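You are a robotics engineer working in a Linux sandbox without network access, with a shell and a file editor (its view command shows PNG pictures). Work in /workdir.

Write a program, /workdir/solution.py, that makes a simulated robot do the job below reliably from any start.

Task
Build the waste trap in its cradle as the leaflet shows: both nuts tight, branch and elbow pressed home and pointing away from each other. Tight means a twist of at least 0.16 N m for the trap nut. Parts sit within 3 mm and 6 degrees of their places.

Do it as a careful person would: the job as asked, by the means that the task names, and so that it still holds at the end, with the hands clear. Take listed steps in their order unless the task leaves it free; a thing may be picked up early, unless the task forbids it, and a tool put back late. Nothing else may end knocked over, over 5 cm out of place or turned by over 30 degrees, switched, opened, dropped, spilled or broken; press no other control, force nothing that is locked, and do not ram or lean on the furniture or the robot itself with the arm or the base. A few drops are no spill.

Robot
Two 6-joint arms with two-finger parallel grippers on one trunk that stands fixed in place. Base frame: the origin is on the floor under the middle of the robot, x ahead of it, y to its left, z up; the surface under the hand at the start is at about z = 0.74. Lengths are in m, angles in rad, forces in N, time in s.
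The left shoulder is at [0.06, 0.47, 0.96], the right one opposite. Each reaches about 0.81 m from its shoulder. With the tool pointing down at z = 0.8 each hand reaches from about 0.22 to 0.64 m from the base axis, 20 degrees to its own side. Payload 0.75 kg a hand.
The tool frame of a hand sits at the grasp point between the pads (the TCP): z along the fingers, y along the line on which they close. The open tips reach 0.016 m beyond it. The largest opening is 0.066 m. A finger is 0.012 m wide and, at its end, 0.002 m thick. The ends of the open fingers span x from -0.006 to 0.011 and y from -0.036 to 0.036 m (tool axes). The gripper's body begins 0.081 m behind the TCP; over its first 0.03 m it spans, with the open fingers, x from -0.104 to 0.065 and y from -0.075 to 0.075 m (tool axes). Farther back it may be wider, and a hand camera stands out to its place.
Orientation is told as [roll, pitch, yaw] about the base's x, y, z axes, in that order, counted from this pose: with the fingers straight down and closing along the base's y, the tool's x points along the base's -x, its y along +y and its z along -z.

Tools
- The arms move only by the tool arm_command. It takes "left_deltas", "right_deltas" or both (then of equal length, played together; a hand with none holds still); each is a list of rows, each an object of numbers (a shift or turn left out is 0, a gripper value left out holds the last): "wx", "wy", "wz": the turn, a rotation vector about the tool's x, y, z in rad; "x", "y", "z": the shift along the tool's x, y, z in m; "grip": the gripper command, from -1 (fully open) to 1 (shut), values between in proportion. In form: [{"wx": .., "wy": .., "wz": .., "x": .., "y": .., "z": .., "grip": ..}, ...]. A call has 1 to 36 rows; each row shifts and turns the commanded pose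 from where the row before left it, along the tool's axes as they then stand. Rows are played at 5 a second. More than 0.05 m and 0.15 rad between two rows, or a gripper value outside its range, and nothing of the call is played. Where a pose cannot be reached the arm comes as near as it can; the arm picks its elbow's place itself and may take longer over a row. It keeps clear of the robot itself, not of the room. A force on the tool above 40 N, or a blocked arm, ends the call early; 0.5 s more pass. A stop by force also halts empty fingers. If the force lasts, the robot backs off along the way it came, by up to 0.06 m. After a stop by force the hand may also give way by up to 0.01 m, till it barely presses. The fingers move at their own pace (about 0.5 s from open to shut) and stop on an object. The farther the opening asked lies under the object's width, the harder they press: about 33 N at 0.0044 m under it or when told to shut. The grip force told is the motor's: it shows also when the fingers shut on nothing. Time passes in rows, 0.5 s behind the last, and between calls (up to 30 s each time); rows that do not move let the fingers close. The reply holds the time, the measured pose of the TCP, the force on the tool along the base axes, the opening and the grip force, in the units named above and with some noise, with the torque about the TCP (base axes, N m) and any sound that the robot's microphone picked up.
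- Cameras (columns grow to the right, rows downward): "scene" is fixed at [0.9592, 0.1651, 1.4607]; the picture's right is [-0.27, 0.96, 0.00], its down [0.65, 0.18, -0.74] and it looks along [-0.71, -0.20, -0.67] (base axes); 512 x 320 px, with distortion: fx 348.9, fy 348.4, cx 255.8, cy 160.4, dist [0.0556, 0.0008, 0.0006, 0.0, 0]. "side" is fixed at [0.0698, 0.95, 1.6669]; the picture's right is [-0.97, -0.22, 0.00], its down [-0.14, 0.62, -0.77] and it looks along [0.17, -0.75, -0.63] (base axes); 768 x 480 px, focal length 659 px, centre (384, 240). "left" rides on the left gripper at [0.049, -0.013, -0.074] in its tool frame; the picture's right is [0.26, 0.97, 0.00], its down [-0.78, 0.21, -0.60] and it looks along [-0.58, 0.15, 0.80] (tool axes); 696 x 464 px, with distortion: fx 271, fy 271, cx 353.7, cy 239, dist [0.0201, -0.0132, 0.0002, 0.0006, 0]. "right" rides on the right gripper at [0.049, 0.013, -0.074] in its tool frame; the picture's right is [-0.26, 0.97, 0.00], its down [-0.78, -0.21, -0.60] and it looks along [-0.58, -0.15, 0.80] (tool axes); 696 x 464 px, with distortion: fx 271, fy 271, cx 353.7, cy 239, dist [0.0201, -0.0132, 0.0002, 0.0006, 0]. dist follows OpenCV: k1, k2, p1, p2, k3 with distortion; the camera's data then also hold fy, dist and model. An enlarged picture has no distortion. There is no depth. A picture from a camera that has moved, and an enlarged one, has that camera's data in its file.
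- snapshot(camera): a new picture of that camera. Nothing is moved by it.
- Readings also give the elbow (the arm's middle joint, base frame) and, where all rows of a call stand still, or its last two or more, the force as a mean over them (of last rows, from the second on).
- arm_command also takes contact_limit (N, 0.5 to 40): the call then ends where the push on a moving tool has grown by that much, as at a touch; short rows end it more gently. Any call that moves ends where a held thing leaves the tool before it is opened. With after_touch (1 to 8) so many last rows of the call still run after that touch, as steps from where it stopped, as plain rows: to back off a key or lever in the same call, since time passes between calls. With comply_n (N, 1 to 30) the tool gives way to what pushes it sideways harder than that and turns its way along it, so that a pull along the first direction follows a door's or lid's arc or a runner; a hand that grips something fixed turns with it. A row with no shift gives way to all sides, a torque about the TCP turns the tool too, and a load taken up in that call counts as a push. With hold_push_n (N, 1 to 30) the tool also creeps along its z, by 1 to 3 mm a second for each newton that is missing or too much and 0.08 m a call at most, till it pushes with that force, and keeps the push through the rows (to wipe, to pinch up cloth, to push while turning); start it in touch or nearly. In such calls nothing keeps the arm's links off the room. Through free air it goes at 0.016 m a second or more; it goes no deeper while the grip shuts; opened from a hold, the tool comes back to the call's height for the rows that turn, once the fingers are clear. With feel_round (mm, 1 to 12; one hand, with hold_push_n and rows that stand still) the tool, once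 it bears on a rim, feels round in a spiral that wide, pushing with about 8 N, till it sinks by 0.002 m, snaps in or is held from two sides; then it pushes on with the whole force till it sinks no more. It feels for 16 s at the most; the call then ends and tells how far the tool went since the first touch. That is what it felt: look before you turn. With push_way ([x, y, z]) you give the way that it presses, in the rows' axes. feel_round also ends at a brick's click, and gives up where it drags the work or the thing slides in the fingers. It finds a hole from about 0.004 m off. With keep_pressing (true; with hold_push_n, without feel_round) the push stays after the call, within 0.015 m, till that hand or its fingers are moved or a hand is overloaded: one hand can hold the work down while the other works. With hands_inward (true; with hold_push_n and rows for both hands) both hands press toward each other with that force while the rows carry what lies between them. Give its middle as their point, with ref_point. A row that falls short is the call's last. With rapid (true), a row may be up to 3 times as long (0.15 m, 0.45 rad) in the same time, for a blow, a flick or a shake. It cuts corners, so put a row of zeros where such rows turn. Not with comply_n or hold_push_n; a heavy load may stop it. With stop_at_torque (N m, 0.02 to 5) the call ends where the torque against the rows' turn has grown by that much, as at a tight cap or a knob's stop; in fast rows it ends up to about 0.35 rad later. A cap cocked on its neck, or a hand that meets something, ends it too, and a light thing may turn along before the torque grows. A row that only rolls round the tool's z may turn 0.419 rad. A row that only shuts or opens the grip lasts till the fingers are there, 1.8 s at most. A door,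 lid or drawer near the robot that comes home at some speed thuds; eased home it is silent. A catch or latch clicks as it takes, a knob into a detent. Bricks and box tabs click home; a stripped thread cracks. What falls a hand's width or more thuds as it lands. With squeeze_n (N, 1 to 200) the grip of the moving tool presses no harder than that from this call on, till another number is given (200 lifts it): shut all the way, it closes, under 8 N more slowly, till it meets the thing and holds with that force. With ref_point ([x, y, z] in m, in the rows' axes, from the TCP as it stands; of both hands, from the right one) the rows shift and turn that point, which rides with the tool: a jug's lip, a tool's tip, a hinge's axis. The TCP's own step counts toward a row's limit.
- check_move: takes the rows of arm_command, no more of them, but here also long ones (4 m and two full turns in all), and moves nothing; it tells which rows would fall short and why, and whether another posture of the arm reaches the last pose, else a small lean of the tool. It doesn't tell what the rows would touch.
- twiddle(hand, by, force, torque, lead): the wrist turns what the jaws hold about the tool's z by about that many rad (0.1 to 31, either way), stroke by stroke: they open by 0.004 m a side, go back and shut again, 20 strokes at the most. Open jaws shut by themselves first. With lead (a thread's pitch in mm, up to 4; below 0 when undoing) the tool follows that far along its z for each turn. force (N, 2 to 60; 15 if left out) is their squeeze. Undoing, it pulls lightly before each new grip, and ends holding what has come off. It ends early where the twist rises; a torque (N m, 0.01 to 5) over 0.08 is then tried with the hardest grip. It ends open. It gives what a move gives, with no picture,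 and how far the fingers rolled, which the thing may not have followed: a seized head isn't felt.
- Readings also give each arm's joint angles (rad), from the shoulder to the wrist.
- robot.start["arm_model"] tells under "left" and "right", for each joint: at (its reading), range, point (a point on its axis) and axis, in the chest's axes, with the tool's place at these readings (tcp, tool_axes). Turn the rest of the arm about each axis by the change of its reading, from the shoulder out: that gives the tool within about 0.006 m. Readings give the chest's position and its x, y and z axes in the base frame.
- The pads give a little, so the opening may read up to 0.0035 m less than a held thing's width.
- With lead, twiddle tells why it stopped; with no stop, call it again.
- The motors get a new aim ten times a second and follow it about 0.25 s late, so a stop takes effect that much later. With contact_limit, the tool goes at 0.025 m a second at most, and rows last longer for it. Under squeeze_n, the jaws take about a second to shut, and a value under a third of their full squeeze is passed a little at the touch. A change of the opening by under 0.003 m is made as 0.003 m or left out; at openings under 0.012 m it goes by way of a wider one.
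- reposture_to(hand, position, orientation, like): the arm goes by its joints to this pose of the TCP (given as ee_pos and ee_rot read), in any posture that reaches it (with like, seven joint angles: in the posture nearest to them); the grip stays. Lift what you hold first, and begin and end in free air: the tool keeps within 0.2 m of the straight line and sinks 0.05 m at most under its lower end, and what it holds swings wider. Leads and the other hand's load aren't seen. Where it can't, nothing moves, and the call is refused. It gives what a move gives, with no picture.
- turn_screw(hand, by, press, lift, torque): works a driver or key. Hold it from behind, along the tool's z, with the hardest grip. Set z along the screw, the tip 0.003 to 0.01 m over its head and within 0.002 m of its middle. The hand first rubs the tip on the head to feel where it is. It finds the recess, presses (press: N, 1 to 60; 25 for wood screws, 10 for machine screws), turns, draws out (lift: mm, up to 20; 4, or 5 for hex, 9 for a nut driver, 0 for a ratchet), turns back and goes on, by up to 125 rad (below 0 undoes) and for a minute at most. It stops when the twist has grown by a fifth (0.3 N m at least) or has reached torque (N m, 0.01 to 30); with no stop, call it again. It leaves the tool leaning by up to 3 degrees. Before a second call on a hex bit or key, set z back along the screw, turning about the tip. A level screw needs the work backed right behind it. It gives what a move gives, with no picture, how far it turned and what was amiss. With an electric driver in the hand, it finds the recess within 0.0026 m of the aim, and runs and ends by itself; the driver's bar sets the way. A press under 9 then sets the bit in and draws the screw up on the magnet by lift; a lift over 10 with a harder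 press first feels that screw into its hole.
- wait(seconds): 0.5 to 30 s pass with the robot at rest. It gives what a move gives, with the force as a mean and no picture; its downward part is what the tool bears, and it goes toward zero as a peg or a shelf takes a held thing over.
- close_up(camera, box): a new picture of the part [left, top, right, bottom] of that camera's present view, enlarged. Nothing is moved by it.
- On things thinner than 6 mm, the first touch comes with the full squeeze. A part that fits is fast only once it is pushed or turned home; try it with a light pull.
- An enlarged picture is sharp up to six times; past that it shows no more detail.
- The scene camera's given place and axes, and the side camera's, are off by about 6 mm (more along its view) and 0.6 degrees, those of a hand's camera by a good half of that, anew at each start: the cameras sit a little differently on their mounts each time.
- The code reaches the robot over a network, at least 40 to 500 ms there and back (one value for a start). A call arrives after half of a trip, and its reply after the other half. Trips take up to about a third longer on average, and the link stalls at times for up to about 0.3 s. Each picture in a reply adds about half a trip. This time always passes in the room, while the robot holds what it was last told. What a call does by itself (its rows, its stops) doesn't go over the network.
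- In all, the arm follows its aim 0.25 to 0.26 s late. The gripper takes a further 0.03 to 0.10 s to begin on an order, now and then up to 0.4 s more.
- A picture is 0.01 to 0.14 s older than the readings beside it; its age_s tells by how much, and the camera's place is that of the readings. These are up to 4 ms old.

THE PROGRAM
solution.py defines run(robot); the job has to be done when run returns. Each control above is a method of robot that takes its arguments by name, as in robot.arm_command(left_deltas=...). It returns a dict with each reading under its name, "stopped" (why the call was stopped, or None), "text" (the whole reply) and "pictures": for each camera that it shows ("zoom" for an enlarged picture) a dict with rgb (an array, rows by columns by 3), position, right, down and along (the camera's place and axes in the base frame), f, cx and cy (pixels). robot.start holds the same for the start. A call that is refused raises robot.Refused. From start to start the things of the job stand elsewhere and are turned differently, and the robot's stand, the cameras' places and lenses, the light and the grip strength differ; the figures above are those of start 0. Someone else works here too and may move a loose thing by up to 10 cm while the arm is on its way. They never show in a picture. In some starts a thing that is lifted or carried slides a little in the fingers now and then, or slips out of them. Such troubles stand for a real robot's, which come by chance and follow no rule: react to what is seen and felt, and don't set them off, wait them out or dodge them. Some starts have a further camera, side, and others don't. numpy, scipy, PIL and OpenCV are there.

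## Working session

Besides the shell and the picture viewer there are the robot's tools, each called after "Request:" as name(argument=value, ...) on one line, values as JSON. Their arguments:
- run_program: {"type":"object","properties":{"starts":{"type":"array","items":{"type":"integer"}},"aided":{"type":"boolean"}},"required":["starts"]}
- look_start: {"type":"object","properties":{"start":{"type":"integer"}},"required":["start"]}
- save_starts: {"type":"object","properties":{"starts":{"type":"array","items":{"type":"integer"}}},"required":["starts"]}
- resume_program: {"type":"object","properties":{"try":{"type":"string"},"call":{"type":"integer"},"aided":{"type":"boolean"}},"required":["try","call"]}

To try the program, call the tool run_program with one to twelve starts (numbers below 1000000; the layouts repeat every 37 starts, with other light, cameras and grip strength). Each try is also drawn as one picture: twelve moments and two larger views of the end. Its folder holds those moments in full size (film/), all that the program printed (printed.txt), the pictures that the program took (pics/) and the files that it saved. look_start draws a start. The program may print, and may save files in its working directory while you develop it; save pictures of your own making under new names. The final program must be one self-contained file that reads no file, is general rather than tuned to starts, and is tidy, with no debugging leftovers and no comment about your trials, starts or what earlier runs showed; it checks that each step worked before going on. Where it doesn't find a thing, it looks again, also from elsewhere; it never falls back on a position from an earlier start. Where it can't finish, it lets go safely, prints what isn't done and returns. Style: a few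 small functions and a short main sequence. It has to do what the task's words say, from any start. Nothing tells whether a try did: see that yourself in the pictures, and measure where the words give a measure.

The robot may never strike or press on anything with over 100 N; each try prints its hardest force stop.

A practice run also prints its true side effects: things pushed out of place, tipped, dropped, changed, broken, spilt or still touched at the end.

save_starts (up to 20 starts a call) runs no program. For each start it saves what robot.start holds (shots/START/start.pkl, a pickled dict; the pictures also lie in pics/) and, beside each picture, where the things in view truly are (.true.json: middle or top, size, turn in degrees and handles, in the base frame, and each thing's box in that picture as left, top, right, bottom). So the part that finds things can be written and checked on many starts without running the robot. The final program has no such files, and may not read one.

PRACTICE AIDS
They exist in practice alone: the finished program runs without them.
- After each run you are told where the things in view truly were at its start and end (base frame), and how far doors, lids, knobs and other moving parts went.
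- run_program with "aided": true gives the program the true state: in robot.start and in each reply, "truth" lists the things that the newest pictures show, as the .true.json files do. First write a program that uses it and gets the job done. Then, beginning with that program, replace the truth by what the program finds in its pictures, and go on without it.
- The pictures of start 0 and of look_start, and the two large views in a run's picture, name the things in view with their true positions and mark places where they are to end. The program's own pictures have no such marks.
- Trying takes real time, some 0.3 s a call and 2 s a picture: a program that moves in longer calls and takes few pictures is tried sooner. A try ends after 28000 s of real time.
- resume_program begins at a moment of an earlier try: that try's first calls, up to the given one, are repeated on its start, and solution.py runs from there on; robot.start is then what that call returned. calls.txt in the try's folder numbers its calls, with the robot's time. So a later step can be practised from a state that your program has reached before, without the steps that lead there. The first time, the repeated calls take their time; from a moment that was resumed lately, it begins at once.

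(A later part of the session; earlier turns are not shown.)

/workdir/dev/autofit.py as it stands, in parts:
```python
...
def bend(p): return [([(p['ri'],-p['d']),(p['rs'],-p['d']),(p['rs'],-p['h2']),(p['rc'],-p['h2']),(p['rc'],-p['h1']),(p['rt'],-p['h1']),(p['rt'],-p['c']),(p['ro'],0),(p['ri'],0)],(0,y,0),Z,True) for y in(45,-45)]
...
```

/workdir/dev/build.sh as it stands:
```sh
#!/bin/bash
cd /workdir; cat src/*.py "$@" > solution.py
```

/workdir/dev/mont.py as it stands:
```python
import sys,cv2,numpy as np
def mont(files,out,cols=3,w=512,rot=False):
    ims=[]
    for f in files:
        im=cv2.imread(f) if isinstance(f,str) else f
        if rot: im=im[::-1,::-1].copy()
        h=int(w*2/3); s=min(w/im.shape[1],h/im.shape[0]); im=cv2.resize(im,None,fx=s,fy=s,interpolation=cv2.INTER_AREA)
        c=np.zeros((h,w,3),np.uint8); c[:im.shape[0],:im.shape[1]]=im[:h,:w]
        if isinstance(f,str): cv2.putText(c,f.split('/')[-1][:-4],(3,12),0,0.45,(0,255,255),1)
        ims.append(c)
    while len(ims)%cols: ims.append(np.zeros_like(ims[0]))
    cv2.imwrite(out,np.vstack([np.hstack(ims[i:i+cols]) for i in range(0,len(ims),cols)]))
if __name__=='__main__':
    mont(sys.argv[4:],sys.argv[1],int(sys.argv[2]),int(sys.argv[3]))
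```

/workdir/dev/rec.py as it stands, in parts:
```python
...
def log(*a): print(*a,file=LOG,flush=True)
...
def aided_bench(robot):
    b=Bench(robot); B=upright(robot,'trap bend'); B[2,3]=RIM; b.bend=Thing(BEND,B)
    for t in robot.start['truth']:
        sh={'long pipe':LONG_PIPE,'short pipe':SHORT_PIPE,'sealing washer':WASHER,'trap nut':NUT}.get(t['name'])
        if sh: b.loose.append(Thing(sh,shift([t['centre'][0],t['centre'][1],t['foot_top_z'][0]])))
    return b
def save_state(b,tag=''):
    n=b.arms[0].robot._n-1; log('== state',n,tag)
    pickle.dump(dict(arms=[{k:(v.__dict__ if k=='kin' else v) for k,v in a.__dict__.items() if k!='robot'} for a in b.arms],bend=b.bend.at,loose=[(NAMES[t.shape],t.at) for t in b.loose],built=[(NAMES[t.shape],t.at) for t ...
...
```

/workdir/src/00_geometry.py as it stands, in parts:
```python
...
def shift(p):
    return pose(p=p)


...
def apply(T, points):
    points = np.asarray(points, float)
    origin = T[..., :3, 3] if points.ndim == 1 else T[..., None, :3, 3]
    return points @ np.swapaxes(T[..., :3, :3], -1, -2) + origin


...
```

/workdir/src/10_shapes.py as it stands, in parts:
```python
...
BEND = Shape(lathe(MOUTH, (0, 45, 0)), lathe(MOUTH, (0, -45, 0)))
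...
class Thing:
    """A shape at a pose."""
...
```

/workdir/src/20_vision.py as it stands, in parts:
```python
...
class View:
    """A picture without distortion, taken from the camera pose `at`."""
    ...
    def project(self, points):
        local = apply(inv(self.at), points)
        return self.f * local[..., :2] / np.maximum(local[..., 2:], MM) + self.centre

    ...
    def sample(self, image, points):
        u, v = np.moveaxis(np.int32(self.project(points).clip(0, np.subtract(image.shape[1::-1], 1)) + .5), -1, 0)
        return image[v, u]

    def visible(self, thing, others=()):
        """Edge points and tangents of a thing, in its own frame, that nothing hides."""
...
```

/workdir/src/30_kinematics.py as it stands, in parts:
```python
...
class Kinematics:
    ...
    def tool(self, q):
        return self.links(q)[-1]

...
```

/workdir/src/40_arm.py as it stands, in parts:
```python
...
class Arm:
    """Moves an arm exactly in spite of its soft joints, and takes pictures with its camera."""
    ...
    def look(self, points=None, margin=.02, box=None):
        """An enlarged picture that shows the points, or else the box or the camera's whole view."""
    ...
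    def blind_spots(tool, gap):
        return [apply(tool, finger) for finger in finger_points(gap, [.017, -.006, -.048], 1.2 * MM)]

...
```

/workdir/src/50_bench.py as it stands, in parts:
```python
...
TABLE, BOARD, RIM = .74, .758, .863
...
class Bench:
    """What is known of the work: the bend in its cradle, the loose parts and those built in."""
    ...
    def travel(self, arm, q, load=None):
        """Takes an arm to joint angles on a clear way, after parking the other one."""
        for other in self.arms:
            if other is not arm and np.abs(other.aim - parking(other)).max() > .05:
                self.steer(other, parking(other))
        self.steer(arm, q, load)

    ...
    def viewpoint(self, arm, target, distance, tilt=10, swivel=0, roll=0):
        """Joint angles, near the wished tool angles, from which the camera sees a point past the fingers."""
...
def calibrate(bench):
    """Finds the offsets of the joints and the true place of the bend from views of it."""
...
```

Request:
resume_program(try="026_start0", call=144)

```text
start 0: the program ran to its end; ended at 351 s after 109 calls; force stops 0; side effects: none; picture: runs/027_start0/film.png
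truly, at the start (base frame, m): long pipe middle [0.421, 0.192, 0.81], turned -56.0 degrees; sealing washer middle [0.29, 0.15, 0.771], turned -90.0 degrees; short pipe middle [0.231, -0.214, 0.794], turned 109.0 degrees; sealing washer middle [0.29, -0.15, 0.771], turned -90.0 degrees; trap nut middle [0.261, 0.258, 0.769], turned 30.0 degrees; appliance branch middle [0.224, 0.03, 0.777], turned 43.0 degrees; trap nut middle [0.488, -0.234, 0.769], turned -174.0 degrees; outlet elbow middle [0.327, -0.232, 0.782], turned 158.0 degrees; trap bend middle [0.4, 0.0, 0.811], turned -90.0 degrees; waste trap board middle [0.36, 0.0, 0.782], turned -90.0 degrees; leaflet middle [0.686, -0.085, 0.873], turned -96.0 degrees
truly, at the end (base frame, m): long pipe middle [0.401, 0.045, 0.885], turned -67.0 degrees; sealing washer middle [0.401, 0.045, 0.866], turned -79.0 degrees; short pipe middle [0.231, -0.214, 0.794], turned 109.0 degrees; sealing washer middle [0.29, -0.15, 0.771], turned -90.0 degrees; trap nut middle [0.4, 0.045, 0.863], turned 24.0 degrees; appliance branch middle [0.224, 0.03, 0.778], turned 43.0 degrees; trap nut middle [0.488, -0.234, 0.769], turned -174.0 degrees; outlet elbow middle [0.327, -0.232, 0.782], turned 158.0 degrees; trap bend middle [0.4, 0.0, 0.811], turned -90.0 degrees; waste trap board middle [0.36, 0.0, 0.782], turned -90.0 degrees; leaflet middle [0.686, -0.085, 0.873], turned -96.0 degrees
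```

```bash
cd /workdir; R=$(ls -d runs/* | tail -1); cat $R/log.txt; python3 dev/mont.py /tmp/m.png 3 480 $(ls $R/*nut* | sed -n '1p;8p;$p')
```

```text
0 t 167 0.84 0.85 nut [-1.3 43.5 -1.4] rel -2.4 [-0.22 -0.35] M 0.18 [-0.22, -0.22, 0.08] F [-13.2, 15.1, -0.3] [ -2  -6 -10 -14  -2  13] 0.054 12.0
1 t 181 0.83 0.86 nut [-0.5 43.2 -2.2] rel -3.1 [0.18 0.17] M -0.08 [-0.09, -0.21, 0.09] F [-12.2, 13.9, 1.2] [ -1  -2 -16  -5   3   7] 0.054 12.4
2 t 194 0.81 0.87 nut [-0.7 43.5 -4. ] rel -3.7 [0.42 0.11] M -0.05 [-0.2, -0.16, 0.1] F [-12.8, 14.1, 0.9] [ 2 -6 -6 -9 -2 10] 0.054 12.8
3 t 208 0.86 0.88 nut [-0.3 43.4 -4.3] rel -4.5 [-0.25 -0.51] M 0.17 [-0.29, -0.16, 0.09] F [-14.4, 17.1, 2.6] [  3  -3 -16  -7   0  12] 0.054 13.1
4 t 220 0.81 0.89 nut [-0.7 43.2 -4.6] rel -5.2 [0.4  0.16] M 0.01 [-0.06, -0.17, 0.11] F [-12.2, 16.4, 1.5] [  1  -1 -19  -9   6  12] 0.054 12.2
5 t 233 0.83 0.87 nut [-0.1 43.4 -4.8] rel -5.9 [-0.35 -0.53] M 0.06 [-0.21, -0.25, 0.1] F [-15.8, 17.2, 3.6] [  5  -5  -7 -11  -6  16] 0.0543 12.7
6 t 245 0.81 0.89 nut [-0.4 43.2 -6.2] rel -6.9 [0.8  0.53] M 0.2 [-0.18, -0.15, 0.12] F [-12.4, 15.5, 2.9] [  1  -1 -13  -9   4  15] 0.054 12.1
7 t 258 0.82 0.90 nut [-0.8 43.1 -6.6] rel -7.3 [-0.2 -0.4] M 0.08 [-0.16, -0.14, 0.14] F [-10.4, 13.0, 1.6] [  0  -2 -14  -4   8  10] 0.054 12.3
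8 t 272 0.86 0.88 nut [-0.9 42.8 -7.6] rel -8.4 [ 0.13 -0.14] M -0.05 [-0.14, -0.29, 0.09] F [-11.1, 12.3, 1.4] [  0  -6 -10 -10   3  13] 0.054 16.0
9 t 285 0.88 0.88 nut [-0.7 42.8 -8.1] rel -9.2 [-0.   -0.08] M -0.03 [-0.22, -0.21, 0.13] F [-13.9, 16.0, 2.7] [ 1 -6 -5 -5 -6 11] 0.054 15.9
10 t 297 0.89 0.89 nut [-0.4 43.3 -9.1] rel -9.8 [-0.06 -0.06] M 0.11 [-0.21, -0.11, 0.09] F [-12.4, 14.8, 2.9] [ 2 -3 -9 -8  2 13] 0.054 16.0
11 t 309 0.89 0.88 nut [-0.5 43.5 -9.6] rel -10.5 [-0.21 -0.22] M 0.08 [-0.19, -0.21, 0.34] F [-13.3, 15.1, 2.5] [  5  -7  -8 -11   1  37] 0.0546 12.9
12 t 321 0.86 0.89 nut [ -0.2  42.6 -10.4] rel -11.4 [-0.15  0.3 ] M -0.03 [-0.18, -0.25, -0.02] F [-11.0, 5.6, 5.5] [22  5  0  7  8  6] 0.0364 12.7
13 t 333 0.84 0.89 nut [ -1.   42.9 -10. ] rel -11.5 [-0.02 -0.06] M 0.08 [-0.16, -0.25, 0.09] F [-8.5, 2.8, 5.5] [23  0  5  8  7  7] 0.0412 11.7
14 t 348 0.87 0.88 nut [ -0.8  43.6 -10.2] rel -11.2 [-0.04 -0.24] M 0.01 [-0.27, -0.35, 0.52] F [-10.1, 6.6, 0.7] [ 13 -11   6   0   5  39] 0.0535 14.0
== state 109 
```

View /tmp/m.png

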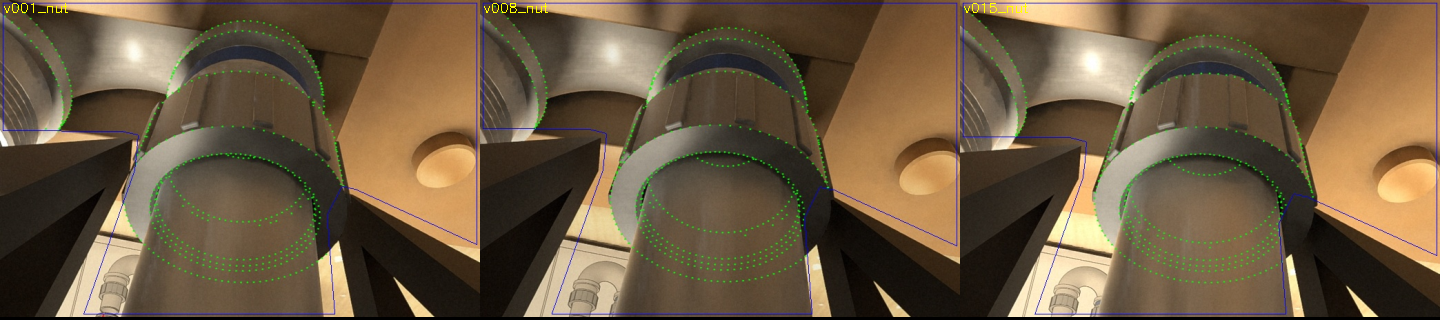

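```bash
cd /workdir
cat > dev/x13.py <<'E'
@guard
def run(robot):
    b=Bench(robot); data=dict(truth=robot.start['truth'],views=[])
    def keep(kind,arm,v): data['views'].append(dict(kind=kind,arm=arm.name,rgb=v.rgb,at=v.at,f=v.f,cx=v.centre[0]+.5,cy=v.centre[1]+.5,tool=arm.tool,gap=arm.gap))
    b.bend=Thing(BEND,shift([.47,0,RIM]))
    for arm,side in zip(b.arms,(1,-1)):
        b.travel(arm,b.viewpoint(arm,np.array([.47,side*.07,.82]),.33)); keep('first',arm,arm.look(box=(90,0,606,344))); log('first',arm.tool[:3,3])
    a=aided_bench(robot); b.bend=a.bend; calibrate(b); data['bend']=b.bend.at; save_state(b)
    parts=[t for t in robot.start['truth'] if t['name'] in ('long pipe','short pipe','trap nut','appliance branch','outlet elbow')]
    targets=[(arm,apply(b.bend.at,[-.05,side*y,-.08])) for arm,side in zip(b.arms[::-1],(-1,1)) for y in (.08,.27)]
    for i,(arm,p) in enumerate(targets):
        b.travel(arm,b.viewpoint(arm,p,.36,0)); keep('survey',arm,arm.look(box=(90,0,606,344))); log('survey',arm.tool[:3,3])
        for t in parts:
            c=np.array(t['centre'])
            if np.argmin([norm(c-q) for _,q in targets])==i: keep(t['name'],arm,arm.look(c+.06*np.r_[np.eye(3),-np.eye(3)],.015))
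    pickle.dump(data,open('data.pkl','wb'))
E
dev/build.sh dev/rec.py dev/xlib.py dev/x13.py
```

```text
(no output)
```

Request:
run_program(starts=[1,2,3,4,5,6,7,8,9,10], aided=true)

```text
start 1: the program ran to its end; ended at 58 s after 51 calls; force stops 0; side effects: none; picture: runs/028_start1/film.png
truly, at the start (base frame, m): long pipe middle [0.394, 0.16, 0.81], turned -110.0 degrees; sealing washer middle [0.29, 0.15, 0.771], turned -90.0 degrees; short pipe middle [0.504, 0.056, 0.794], turned -111.0 degrees; sealing washer middle [0.29, -0.15, 0.771], turned -90.0 degrees; trap nut middle [0.245, 0.349, 0.769], turned 100.0 degrees; appliance branch middle [0.308, 0.07, 0.777], turned 176.0 degrees; trap nut middle [0.223, -0.244, 0.769], turned -68.0 degrees; outlet elbow middle [0.457, -0.222, 0.78], turned -61.0 degrees; trap bend middle [0.4, 0.0, 0.811], turned -90.0 degrees; waste trap board middle [0.36, 0.0, 0.782], turned -90.0 degrees; leaflet middle [0.693, 0.031, 0.873], turned -100.0 degrees
truly, at the end (base frame, m): long pipe middle [0.394, 0.16, 0.81], turned -110.0 degrees; sealing washer middle [0.29, 0.15, 0.771], turned -90.0 degrees; short pipe middle [0.504, 0.056, 0.794], turned -111.0 degrees; sealing washer middle [0.29, -0.15, 0.771], turned -90.0 degrees; trap nut middle [0.245, 0.349, 0.769], turned 100.0 degrees; appliance branch middle [0.308, 0.07, 0.777], turned 176.0 degrees; trap nut middle [0.223, -0.244, 0.769], turned -68.0 degrees; outlet elbow middle [0.457, -0.222, 0.78], turned -61.0 degrees; trap bend middle [0.4, 0.0, 0.811], turned -90.0 degrees; waste trap board middle [0.36, 0.0, 0.782], turned -90.0 degrees

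start 2: the program ran to its end; ended at 58 s after 53 calls; force stops 0; side effects: none; picture: runs/028_start2/film.png
truly, at the start (base frame, m): long pipe middle [0.219, 0.097, 0.81], turned -103.0 degrees; sealing washer middle [0.29, 0.0, 0.771], turned -90.0 degrees; short pipe middle [0.379, -0.488, 0.794], turned -12.0 degrees; sealing washer middle [0.29, -0.3, 0.771], turned -90.0 degrees; trap nut middle [0.273, 0.215, 0.763], turned 51.0 degrees; appliance branch middle [0.4, 0.185, 0.777], turned 170.0 degrees; trap nut middle [0.509, -0.174, 0.769], turned 7.0 degrees; outlet elbow middle [0.598, -0.478, 0.762], turned 10.0 degrees; trap bend middle [0.4, -0.15, 0.811], turned -90.0 degrees; waste trap board middle [0.36, -0.15, 0.782], turned -90.0 degrees; leaflet middle [0.671, -0.111, 0.873], turned -95.0 degrees
truly, at the end (base frame, m): long pipe middle [0.219, 0.097, 0.81], turned -103.0 degrees; sealing washer middle [0.29, 0.0, 0.771], turned -90.0 degrees; short pipe middle [0.379, -0.488, 0.794], turned -11.0 degrees; sealing washer middle [0.29, -0.3, 0.771], turned -90.0 degrees; trap nut middle [0.273, 0.215, 0.763], turned 51.0 degrees; appliance branch middle [0.4, 0.185, 0.777], turned 170.0 degrees; trap nut middle [0.509, -0.174, 0.769], turned 7.0 degrees; outlet elbow middle [0.598, -0.478, 0.762], turned 10.0 degrees; trap bend middle [0.4, -0.15, 0.811], turned -90.0 degrees; waste trap board middle [0.36, -0.15, 0.782], turned -90.0 degrees

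start 3: the program ran to its end; ended at 71 s after 51 calls; force stops 0; side effects: none; picture: runs/028_start3/film.png
truly, at the start (base frame, m): long pipe middle [0.424, -0.118, 0.81], turned -15.0 degrees; sealing washer middle [0.44, 0.1, 0.771], turned -90.0 degrees; short pipe middle [0.436, -0.259, 0.794], turned 91.0 degrees; sealing washer middle [0.44, -0.2, 0.771], turned -90.0 degrees; trap nut middle [0.476, 0.193, 0.769], turned -81.0 degrees; appliance branch middle [0.475, 0.307, 0.769], turned 52.0 degrees; trap nut middle [0.627, -0.091, 0.769], turned -73.0 degrees; outlet elbow middle [0.624, -0.44, 0.762], turned -6.0 degrees; trap bend middle [0.55, -0.05, 0.811], turned -90.0 degrees; waste trap board middle [0.51, -0.05, 0.782], turned -90.0 degrees
truly, at the end (base frame, m): long pipe middle [0.424, -0.118, 0.81], turned -15.0 degrees; sealing washer middle [0.44, 0.1, 0.771], turned -90.0 degrees; short pipe middle [0.436, -0.259, 0.794], turned 91.0 degrees; sealing washer middle [0.44, -0.2, 0.771], turned -90.0 degrees; trap nut middle [0.476, 0.193, 0.769], turned -81.0 degrees; appliance branch middle [0.475, 0.307, 0.769], turned 52.0 degrees; trap nut middle [0.627, -0.091, 0.769], turned -73.0 degrees; outlet elbow middle [0.624, -0.44, 0.762], turned -6.0 degrees; trap bend middle [0.55, -0.05, 0.811], turned -90.0 degrees; waste trap board middle [0.51, -0.05, 0.782], turned -90.0 degrees

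start 4: the program ran to its end; ended at 54 s after 51 calls; force stops 0; side effects: none; picture: runs/028_start4/film.png
truly, at the start (base frame, m): long pipe middle [0.488, 0.338, 0.81], turned -84.0 degrees; sealing washer middle [0.29, 0.2, 0.771], turned -90.0 degrees; short pipe middle [0.286, -0.285, 0.794], turned -31.0 degrees; sealing washer middle [0.29, -0.1, 0.771], turned -90.0 degrees; trap nut middle [0.267, 0.098, 0.769], turned -82.0 degrees; appliance branch middle [0.373, 0.178, 0.777], turned 120.0 degrees; trap nut middle [0.337, -0.184, 0.769], turned -6.0 degrees; outlet elbow middle [0.484, 0.053, 0.782], turned -115.0 degrees; trap bend middle [0.4, 0.05, 0.811], turned -90.0 degrees; waste trap board middle [0.36, 0.05, 0.782], turned -90.0 degrees; leaflet middle [0.682, 0.007, 0.873], turned -85.0 degrees
truly, at the end (base frame, m): long pipe middle [0.488, 0.338, 0.81], turned -84.0 degrees; sealing washer middle [0.29, 0.2, 0.771], turned -90.0 degrees; short pipe middle [0.286, -0.285, 0.794], turned -31.0 degrees; sealing washer middle [0.29, -0.1, 0.771], turned -90.0 degrees; trap nut middle [0.267, 0.098, 0.769], turned -82.0 degrees; appliance branch middle [0.373, 0.178, 0.777], turned 120.0 degrees; trap nut middle [0.337, -0.184, 0.769], turned -6.0 degrees; outlet elbow middle [0.484, 0.053, 0.782], turned -115.0 degrees; trap bend middle [0.4, 0.05, 0.811], turned -90.0 degrees; waste trap board middle [0.36, 0.05, 0.782], turned -90.0 degrees

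start 5: the program ran to its end; ended at 61 s after 52 calls; force stops 0; side effects: none; picture: runs/028_start5/film.png
truly, at the start (base frame, m): long pipe middle [0.552, 0.021, 0.81], turned 103.0 degrees; sealing washer middle [0.34, 0.25, 0.771], turned -90.0 degrees; short pipe middle [0.367, -0.207, 0.794], turned -10.0 degrees; sealing washer middle [0.34, -0.05, 0.771], turned -90.0 degrees; trap nut middle [0.339, 0.322, 0.769], turned 69.0 degrees; appliance branch middle [0.545, 0.396, 0.777], turned 123.0 degrees; trap nut middle [0.282, -0.196, 0.769], turned 76.0 degrees; outlet elbow middle [0.518, -0.24, 0.782], turned 76.0 degrees; trap bend middle [0.45, 0.1, 0.811], turned -90.0 degrees; waste trap board middle [0.41, 0.1, 0.782], turned -90.0 degrees
truly, at the end (base frame, m): long pipe middle [0.552, 0.021, 0.81], turned 103.0 degrees; sealing washer middle [0.34, 0.25, 0.771], turned -90.0 degrees; short pipe middle [0.367, -0.207, 0.794], turned -10.0 degrees; sealing washer middle [0.34, -0.05, 0.771], turned -90.0 degrees; trap nut middle [0.339, 0.322, 0.769], turned 69.0 degrees; appliance branch middle [0.545, 0.396, 0.777], turned 123.0 degrees; trap nut middle [0.282, -0.196, 0.769], turned 76.0 degrees; outlet elbow middle [0.518, -0.24, 0.782], turned 76.0 degrees; trap bend middle [0.45, 0.1, 0.811], turned -90.0 degrees; waste trap board middle [0.41, 0.1, 0.782], turned -90.0 degrees

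start 6: the program ran to its end; ended at 69 s after 51 calls; force stops 0; side effects: none; picture: runs/028_start6/film.png
truly, at the start (base frame, m): long pipe middle [0.299, 0.248, 0.81], turned -66.0 degrees; sealing washer middle [0.34, 0.05, 0.771], turned -90.0 degrees; short pipe middle [0.256, -0.301, 0.794], turned 8.0 degrees; sealing washer middle [0.34, -0.25, 0.771], turned -90.0 degrees; trap nut middle [0.369, 0.134, 0.769], turned -79.0 degrees; appliance branch middle [0.519, 0.273, 0.77], turned -152.0 degrees; trap nut middle [0.326, -0.147, 0.769], turned 128.0 degrees; outlet elbow middle [0.379, -0.477, 0.762], turned -137.0 degrees; trap bend middle [0.45, -0.1, 0.811], turned -90.0 degrees; waste trap board middle [0.41, -0.1, 0.782], turned -90.0 degrees
truly, at the end (base frame, m): long pipe middle [0.299, 0.248, 0.81], turned -66.0 degrees; sealing washer middle [0.34, 0.05, 0.771], turned -90.0 degrees; short pipe middle [0.256, -0.301, 0.794], turned 8.0 degrees; sealing washer middle [0.34, -0.25, 0.771], turned -90.0 degrees; trap nut middle [0.369, 0.134, 0.769], turned -79.0 degrees; appliance branch middle [0.519, 0.273, 0.77], turned -152.0 degrees; trap nut middle [0.326, -0.147, 0.769], turned 128.0 degrees; outlet elbow middle [0.379, -0.477, 0.762], turned -137.0 degrees; trap bend middle [0.45, -0.1, 0.811], turned -90.0 degrees; waste trap board middle [0.41, -0.1, 0.782], turned -90.0 degrees

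start 7: the program ran to its end; ended at 60 s after 51 calls; force stops 0; side effects: none; picture: runs/028_start7/film.png
truly, at the start (base frame, m): long pipe middle [0.233, -0.005, 0.81], turned -80.0 degrees; sealing washer middle [0.29, 0.1, 0.771], turned -90.0 degrees; short pipe middle [0.257, -0.273, 0.794], turned -78.0 degrees; sealing washer middle [0.29, -0.2, 0.771], turned -90.0 degrees; trap nut middle [0.496, 0.257, 0.769], turned 16.0 degrees; appliance branch middle [0.281, 0.186, 0.777], turned 95.0 degrees; trap nut middle [0.487, -0.107, 0.769], turned 61.0 degrees; outlet elbow middle [0.327, -0.331, 0.782], turned -111.0 degrees; trap bend middle [0.4, -0.05, 0.811], turned -90.0 degrees; waste trap board middle [0.36, -0.05, 0.782], turned -90.0 degrees; leaflet middle [0.689, -0.084, 0.873], turned -99.0 degrees
truly, at the end (base frame, m): long pipe middle [0.233, -0.005, 0.81], turned -80.0 degrees; sealing washer middle [0.29, 0.1, 0.771], turned -90.0 degrees; short pipe middle [0.257, -0.273, 0.794], turned -78.0 degrees; sealing washer middle [0.29, -0.2, 0.771], turned -90.0 degrees; trap nut middle [0.496, 0.257, 0.769], turned 16.0 degrees; appliance branch middle [0.281, 0.186, 0.777], turned 95.0 degrees; trap nut middle [0.487, -0.107, 0.769], turned 61.0 degrees; outlet elbow middle [0.327, -0.331, 0.782], turned -111.0 degrees; trap bend middle [0.4, -0.05, 0.811], turned -90.0 degrees; waste trap board middle [0.36, -0.05, 0.782], turned -90.0 degrees

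start 8: the program ran to its end; ended at 65 s after 51 calls; force stops 0; side effects: none; picture: runs/028_start8/film.png
truly, at the start (base frame, m): long pipe middle [0.385, 0.34, 0.81], turned 143.0 degrees; sealing washer middle [0.34, 0.2, 0.771], turned -90.0 degrees; short pipe middle [0.316, 0.055, 0.794], turned -111.0 degrees; sealing washer middle [0.34, -0.1, 0.771], turned -90.0 degrees; trap nut middle [0.273, 0.288, 0.769], turned -136.0 degrees; appliance branch middle [0.532, 0.328, 0.777], turned 22.0 degrees; trap nut middle [0.265, -0.241, 0.769], turned -97.0 degrees; outlet elbow middle [0.467, -0.272, 0.781], turned 127.0 degrees; trap bend middle [0.45, 0.05, 0.811], turned -90.0 degrees; waste trap board middle [0.41, 0.05, 0.782], turned -90.0 degrees; leaflet middle [0.713, 0.062, 0.873], turned -90.0 degrees
truly, at the end (base frame, m): long pipe middle [0.385, 0.34, 0.81], turned 143.0 degrees; sealing washer middle [0.34, 0.2, 0.771], turned -90.0 degrees; short pipe middle [0.316, 0.055, 0.794], turned -111.0 degrees; sealing washer middle [0.34, -0.1, 0.771], turned -90.0 degrees; trap nut middle [0.273, 0.288, 0.769], turned -136.0 degrees; appliance branch middle [0.532, 0.328, 0.777], turned 22.0 degrees; trap nut middle [0.265, -0.241, 0.769], turned -97.0 degrees; outlet elbow middle [0.467, -0.272, 0.781], turned 127.0 degrees; trap bend middle [0.45, 0.05, 0.811], turned -90.0 degrees; waste trap board middle [0.41, 0.05, 0.782], turned -90.0 degrees

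start 9: the program ran to its end; ended at 52 s after 52 calls; force stops 0; side effects: none; picture: runs/028_start9/film.png
truly, at the start (base frame, m): long pipe middle [0.546, 0.224, 0.81], turned 142.0 degrees; sealing washer middle [0.34, 0.25, 0.771], turned -90.0 degrees; short pipe middle [0.33, 0.1, 0.794], turned 179.0 degrees; sealing washer middle [0.34, -0.05, 0.771], turned -90.0 degrees; trap nut middle [0.267, 0.267, 0.769], turned -16.0 degrees; appliance branch middle [0.602, 0.403, 0.768], turned -96.0 degrees; trap nut middle [0.494, -0.018, 0.769], turned 82.0 degrees; outlet elbow middle [0.269, 0.019, 0.782], turned -64.0 degrees; trap bend middle [0.45, 0.1, 0.811], turned -90.0 degrees; waste trap board middle [0.41, 0.1, 0.782], turned -90.0 degrees
truly, at the end (base frame, m): long pipe middle [0.546, 0.224, 0.81], turned 142.0 degrees; sealing washer middle [0.34, 0.25, 0.771], turned -90.0 degrees; short pipe middle [0.33, 0.1, 0.794], turned 179.0 degrees; sealing washer middle [0.34, -0.05, 0.771], turned -90.0 degrees; trap nut middle [0.267, 0.267, 0.769], turned -16.0 degrees; appliance branch middle [0.602, 0.403, 0.768], turned -96.0 degrees; trap nut middle [0.494, -0.018, 0.769], turned 82.0 degrees; outlet elbow middle [0.269, 0.019, 0.782], turned -64.0 degrees; trap bend middle [0.45, 0.1, 0.811], turned -91.0 degrees; waste trap board middle [0.41, 0.1, 0.782], turned -90.0 degrees

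start 10: the program ran to its end; ended at 57 s after 53 calls; force stops 0; side effects: none; picture: runs/028_start10/film.png
truly, at the start (base frame, m): long pipe middle [0.589, 0.224, 0.81], turned -64.0 degrees; sealing washer middle [0.39, 0.2, 0.771], turned -90.0 degrees; short pipe middle [0.617, -0.243, 0.794], turned -145.0 degrees; sealing washer middle [0.39, -0.1, 0.771], turned -90.0 degrees; trap nut middle [0.308, 0.212, 0.769], turned -98.0 degrees; appliance branch middle [0.373, 0.414, 0.769], turned 14.0 degrees; trap nut middle [0.324, -0.281, 0.769], turned -41.0 degrees; outlet elbow middle [0.36, -0.218, 0.782], turned -21.0 degrees; trap bend middle [0.5, 0.05, 0.811], turned -90.0 degrees; waste trap board middle [0.46, 0.05, 0.782], turned -90.0 degrees
truly, at the end (base frame, m): long pipe middle [0.589, 0.224, 0.81], turned -64.0 degrees; sealing washer middle [0.39, 0.2, 0.771], turned -90.0 degrees; short pipe middle [0.617, -0.243, 0.794], turned -145.0 degrees; sealing washer middle [0.39, -0.1, 0.771], turned -90.0 degrees; trap nut middle [0.308, 0.212, 0.769], turned -98.0 degrees; appliance branch middle [0.373, 0.414, 0.769], turned 14.0 degrees; trap nut middle [0.324, -0.281, 0.769], turned -41.0 degrees; outlet elbow middle [0.36, -0.218, 0.782], turned -21.0 degrees; trap bend middle [0.5, 0.05, 0.811], turned -90.0 degrees; waste trap board middle [0.46, 0.05, 0.782], turned -90.0 degrees
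```

```bash
cd /workdir; grep -h "calib\|fingers\|Error" runs/028_start*/log.txt | cut -c1-150 | head -32; cat > dev/off.py <<'E'
import sys,glob,pickle,time
sys.path.insert(0,'/workdir/dev')
for f in sorted(glob.glob('/workdir/src/*.py')): exec(compile(open(f).read(),f,'exec'))
from mont import mont
np.set_printoptions(precision=2,suppress=True,linewidth=200)
def log(*a): pass
def load(n,run='028'):
    d=pickle.load(open(f'/workdir/runs/{run}_start{n}/data.pkl','rb'))
    for v in d['views']: v['view']=View(v,v['at'],Arm.blind_spots(v['tool'],v['gap']))
    return d
def drawn(view,things,text=''):
    im=view.rgb[...,::-1].copy()
    for th in things:
        P,_=view.visible(th,[o for o in things if o is not th])
        for u in view.project(apply(th.at,P)): cv2.circle(im,tuple(np.rint(u*16).astype(int)),14,(0,255,0),-1,cv2.LINE_AA,4)
    for c in cv2.findContours(view.free,cv2.RETR_LIST,cv2.CHAIN_APPROX_SIMPLE)[0]: cv2.polylines(im,[c],True,(255,0,0))
    cv2.putText(im,text,(5,30),0,1,(0,255,255),2)
    return im
E
cat > /tmp/a.py <<'E'
exec(open('/workdir/dev/off.py').read())
ims=[]
for n in (2,3,6,9):
    d=load(n); ims+=[drawn(v['view'],[],f"{n} {v['kind']}") for v in d['views'] if v['kind']=='survey']
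mont(ims,'/tmp/m.png',4,440)
E
python3 /tmp/a.py
```

```text
fingers (array([1.34, 1.95, 3.46]), np.float64(14.66222070423963))
fingers (array([-0.77, -1.94, -1.27]), np.float64(15.206043438910712))
calib [-10.74   2.13   0.75  21.43 -20.33 -29.76 -17.87   0.64  -7.37  43.56  17.78   9.34 400.06   0.65 863.24 -15.94] 1.257237654279165
fingers (array([ 6.97,  1.08, -1.42]), np.float64(9.454598444044866))
fingers (array([ 2.4 , -1.8 , -4.37]), np.float64(12.484855314718441))
calib [ 24.31  -6.26  -0.06 -64.35  24.2  -35.17   1.63  -1.82   0.67   4.33   4.95 -39.26 496.03  51.16 865.37  18.84] 2.301047574327682
fingers (array([-0.07,  2.46,  2.14]), np.float64(41.23892349400811))
fingers (array([ 1.74,  0.73, -0.22]), np.float64(12.596920388883047))
calib [ -13.15    4.06   -7.61    4.53   -3.36   -0.41   24.58    1.31    3.78  -54.1     0.99    6.34  394.48 -151.74  863.41  -15.34] 1.192617277158
fingers (array([ 4.32,  1.69, -3.13]), np.float64(12.000749862230824))
fingers (array([-0.56, -3.74,  2.96]), np.float64(24.296218057588376))
calib [-15.59   1.47  -8.17   1.91 -28.45  -1.66  20.77   6.64  -3.41 -64.89  -0.83  29.91 549.9  -55.14 861.92 -25.12] 1.1981668144720958
fingers (array([ 3.38, -4.87, -7.2 ]), np.float64(15.609289496707584))
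fingers (array([ 2.38,  4.57, -5.18]), np.float64(26.651048148726904))
calib [ -9.13   4.52  -1.6   31.18  -5.72  38.05  12.4    3.64  -8.7  -12.75 -16.38   4.52 400.83  50.81 863.64  -3.97] 1.6674537795611113
fingers (array([ 1.57,  1.32, -0.39]), np.float64(12.934052385845487))
fingers (array([-2.  , -0.42, -1.38]), np.float64(17.8342697215967))
calib [-38.21   7.63  -6.74  43.4   22.96  -0.93  24.38  -1.33  -7.22 -34.39  35.72 -44.34 438.52  92.52 862.85  10.81] 2.9004134379309674
fingers (array([ 0.28,  3.13, -8.92]), np.float64(11.959991839355972))
fingers (array([-4.39, -0.5 ,  2.58]), np.float64(25.53323573431697))
calib [-12.02   3.33  -0.54  41.38  11.27  29.07   3.1    1.06   0.74  21.62 -12.05  42.31 447.89 -97.5  862.61   0.2 ] 1.1539121859097496
fingers (array([ 0.45, -0.29,  2.88]), np.float64(20.704689730415478))
fingers (array([ 3.9 , -0.07, -7.69]), np.float64(28.389747724874557))
calib [ 16.92  -2.52   2.11 -41.42   7.39 -30.63  -3.38   2.94   2.49  10.3  -11.08 -14.17 400.26 -49.45 863.88  13.08] 0.7663474582740956
fingers (array([-0.64,  2.03,  3.13]), np.float64(13.923715194659362))
fingers (array([ 4.42,  4.05, -2.68]), np.float64(16.770795010524843))
calib [ 10.    -2.28  -5.97 -42.37   4.17 -12.29  -9.08   5.12 -13.79  10.43  22.74 -90.92 449.37  47.4  864.3   16.92] 1.877856865136819
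fingers (array([ 5.28, -1.58, -5.91]), np.float64(16.936706507973224))
fingers (array([ 5.7 ,  0.05, -2.94]), np.float64(15.29431305734798))
calib [-17.09   6.05  -4.08  24.25 -22.16  -7.8   28.41   6.16 -10.09 -78.18  -3.83  79.85 451.05  97.87 864.85   2.  ] 0.8342576025637022
```

View /tmp/m.png

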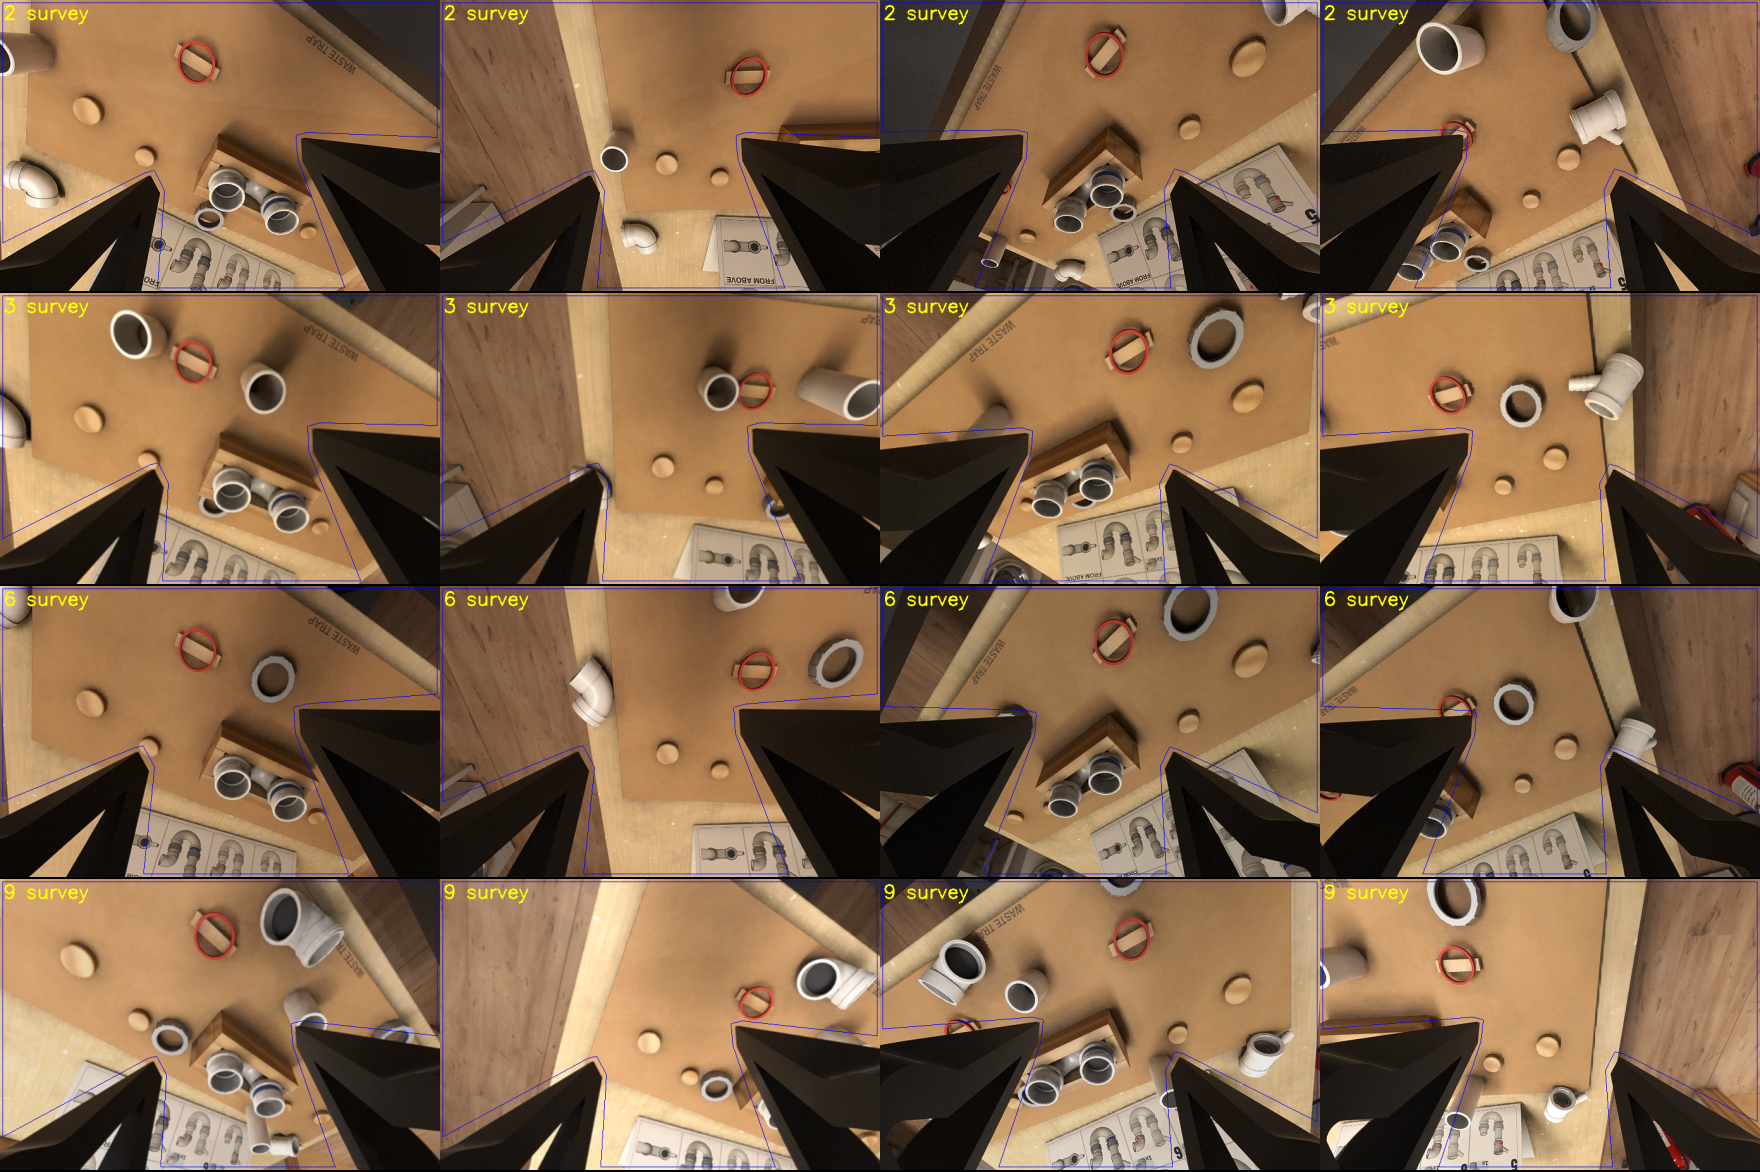

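```bash
cd /workdir; cat > /tmp/a.py <<'E'
exec(open('/workdir/dev/off.py').read())
ims=[]
for n in range(1,11):
    d=load(n); row=[]
    for k,v in enumerate([v for v in d['views'] if v['kind']=='survey']):
        w=v['view']; r,g,b=cv2.split(cv2.GaussianBlur(np.float32(w.rgb),(0,0),1.2))
        g_=np.mgrid[-.18:.1:.01,-.3:.3:.01].reshape(2,-1).T; P=apply(d['bend'],np.c_[g_,np.full(len(g_),-.105)]); ok=w.sample(w.free,P)>0
        bg=np.log((b+3)/(g+3)); gr=np.log((g+3)/(r+3)); m=np.median(w.sample(bg,P[ok])); m2=np.median(w.sample(gr,P[ok]))
        row.append('%.2f %.2f %3d'%(m,m2,np.median(w.sample(g,P[ok]))))
        if k in (0,3): ims.append(cv2.applyColorMap(np.uint8(np.clip((bg-m)/.6*255,0,255)*w.free),cv2.COLORMAP_JET))
    print(n,' | '.join(row))
mont(ims,'/tmp/m.png',5,340)
E
python3 /tmp/a.py; cat dev/glob0.py
```

```text
1 -0.45 -0.33 140 | -0.46 -0.34 136 | -0.41 -0.27 154 | -0.42 -0.28 139
2 -0.44 -0.32 123 | -0.45 -0.33 119 | -0.45 -0.33 111 | -0.44 -0.32 123
3 -0.46 -0.31 125 | -0.47 -0.32 120 | -0.47 -0.30 127 | -0.47 -0.30 139
4 -0.42 -0.25 113 | -0.43 -0.26 113 | -0.43 -0.28 126 | -0.44 -0.28 134
5 -0.43 -0.26 109 | -0.43 -0.26 131 | -0.40 -0.22 128 | -0.40 -0.22 131
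6 -0.44 -0.33 111 | -0.44 -0.33 115 | -0.41 -0.28 109 | -0.41 -0.28 115
7 -0.48 -0.28 172 | -0.49 -0.28 184 | -0.47 -0.29 165 | -0.47 -0.29 158
8 -0.42 -0.28 122 | -0.43 -0.29 114 | -0.43 -0.29 121 | -0.42 -0.28 127
9 -0.36 -0.27 136 | -0.36 -0.27 153 | -0.36 -0.26 130 | -0.36 -0.26 156
10 -0.48 -0.35 104 | -0.49 -0.35  95 | -0.42 -0.22 108 | -0.41 -0.22 122
from vis0 import *
def fib(n):
    i=np.arange(n)+.5; z=1-2*i/n; t=np.pi*(1+5**.5)*i; r=np.sqrt(1-z*z); return np.c_[r*np.cos(t),r*np.sin(t),z]
def gsearch(view,shape,mid_w,span=0.025,top=12,nd=110,nr=24):
    mid=(shape.lo+shape.hi)/2; eye=view.T[:3,3]; dist=np.linalg.norm(mid_w-eye); ppm=view.f/(apply(inv(view.T),mid_w)[2])
    k=ppm*0.0015  # px per cell
    Zc=view.Z[...,0]+1j*view.Z[...,1]; Zn=Zc/(np.abs(Zc)+0.015**2)
    Zs=cv2.GaussianBlur(np.dstack([Zn.real,Zn.imag]).astype(np.float32),(0,0),k)
    Zs=cv2.resize(Zs,None,fx=1/k,fy=1/k,interpolation=cv2.INTER_LINEAR); m=int(span/0.0015); pad=m+60
    Zs=np.pad(Zs,((pad,pad),(pad,pad),(0,0)))
    out=[]; Bw=basis(eye-mid_w)
    for d in fib(nd):
        e=mid+d*dist; P,Tn,N,_=shape.edges(e); ok=~shape.hides(P+0.0011*N,e); P,Tn=P[ok][::2],Tn[ok][::2]
        for a in np.arange(nr)*2*np.pi/nr:
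            R=Bw@rot([0,0,a])@basis(d).T; T=frame(R,mid_w-R@mid)
            Pw=apply(T,P); uv=view.project(Pw); t=view.project(Pw+1e-4*Tn@R.T)-uv; L=np.linalg.norm(t,axis=1); t/=L[:,None]; L/=L.max()
            ij=np.rint((uv+.5)/k-.5).astype(int)+pad; lo=ij.min(0); hi=ij.max(0)+1
            K=np.zeros((hi[1]-lo[1],hi[0]-lo[0],2),np.float32)
            np.add.at(K,(ij[:,1]-lo[1],ij[:,0]-lo[0]),-L[:,None]*np.c_[t[:,0]**2-t[:,1]**2,2*t[:,0]*t[:,1]])
            S=cv2.matchTemplate(Zs[lo[1]-m:hi[1]+m,lo[0]-m:hi[0]+m],K,cv2.TM_CCORR)
            _,v,_,loc=cv2.minMaxLoc(S); sh=(np.array(loc)-m)*0.0015
            out.append((v/L.sum()**.7,frame(p=view.T[:3,:2]@sh)@T))
    out.sort(key=lambda o:-o[0])
    res=[fit(view,shape,T,prior=(0.01,0.3)) for _,T in out[:top]]
    res.sort(key=lambda r:-r[1]); return res
```

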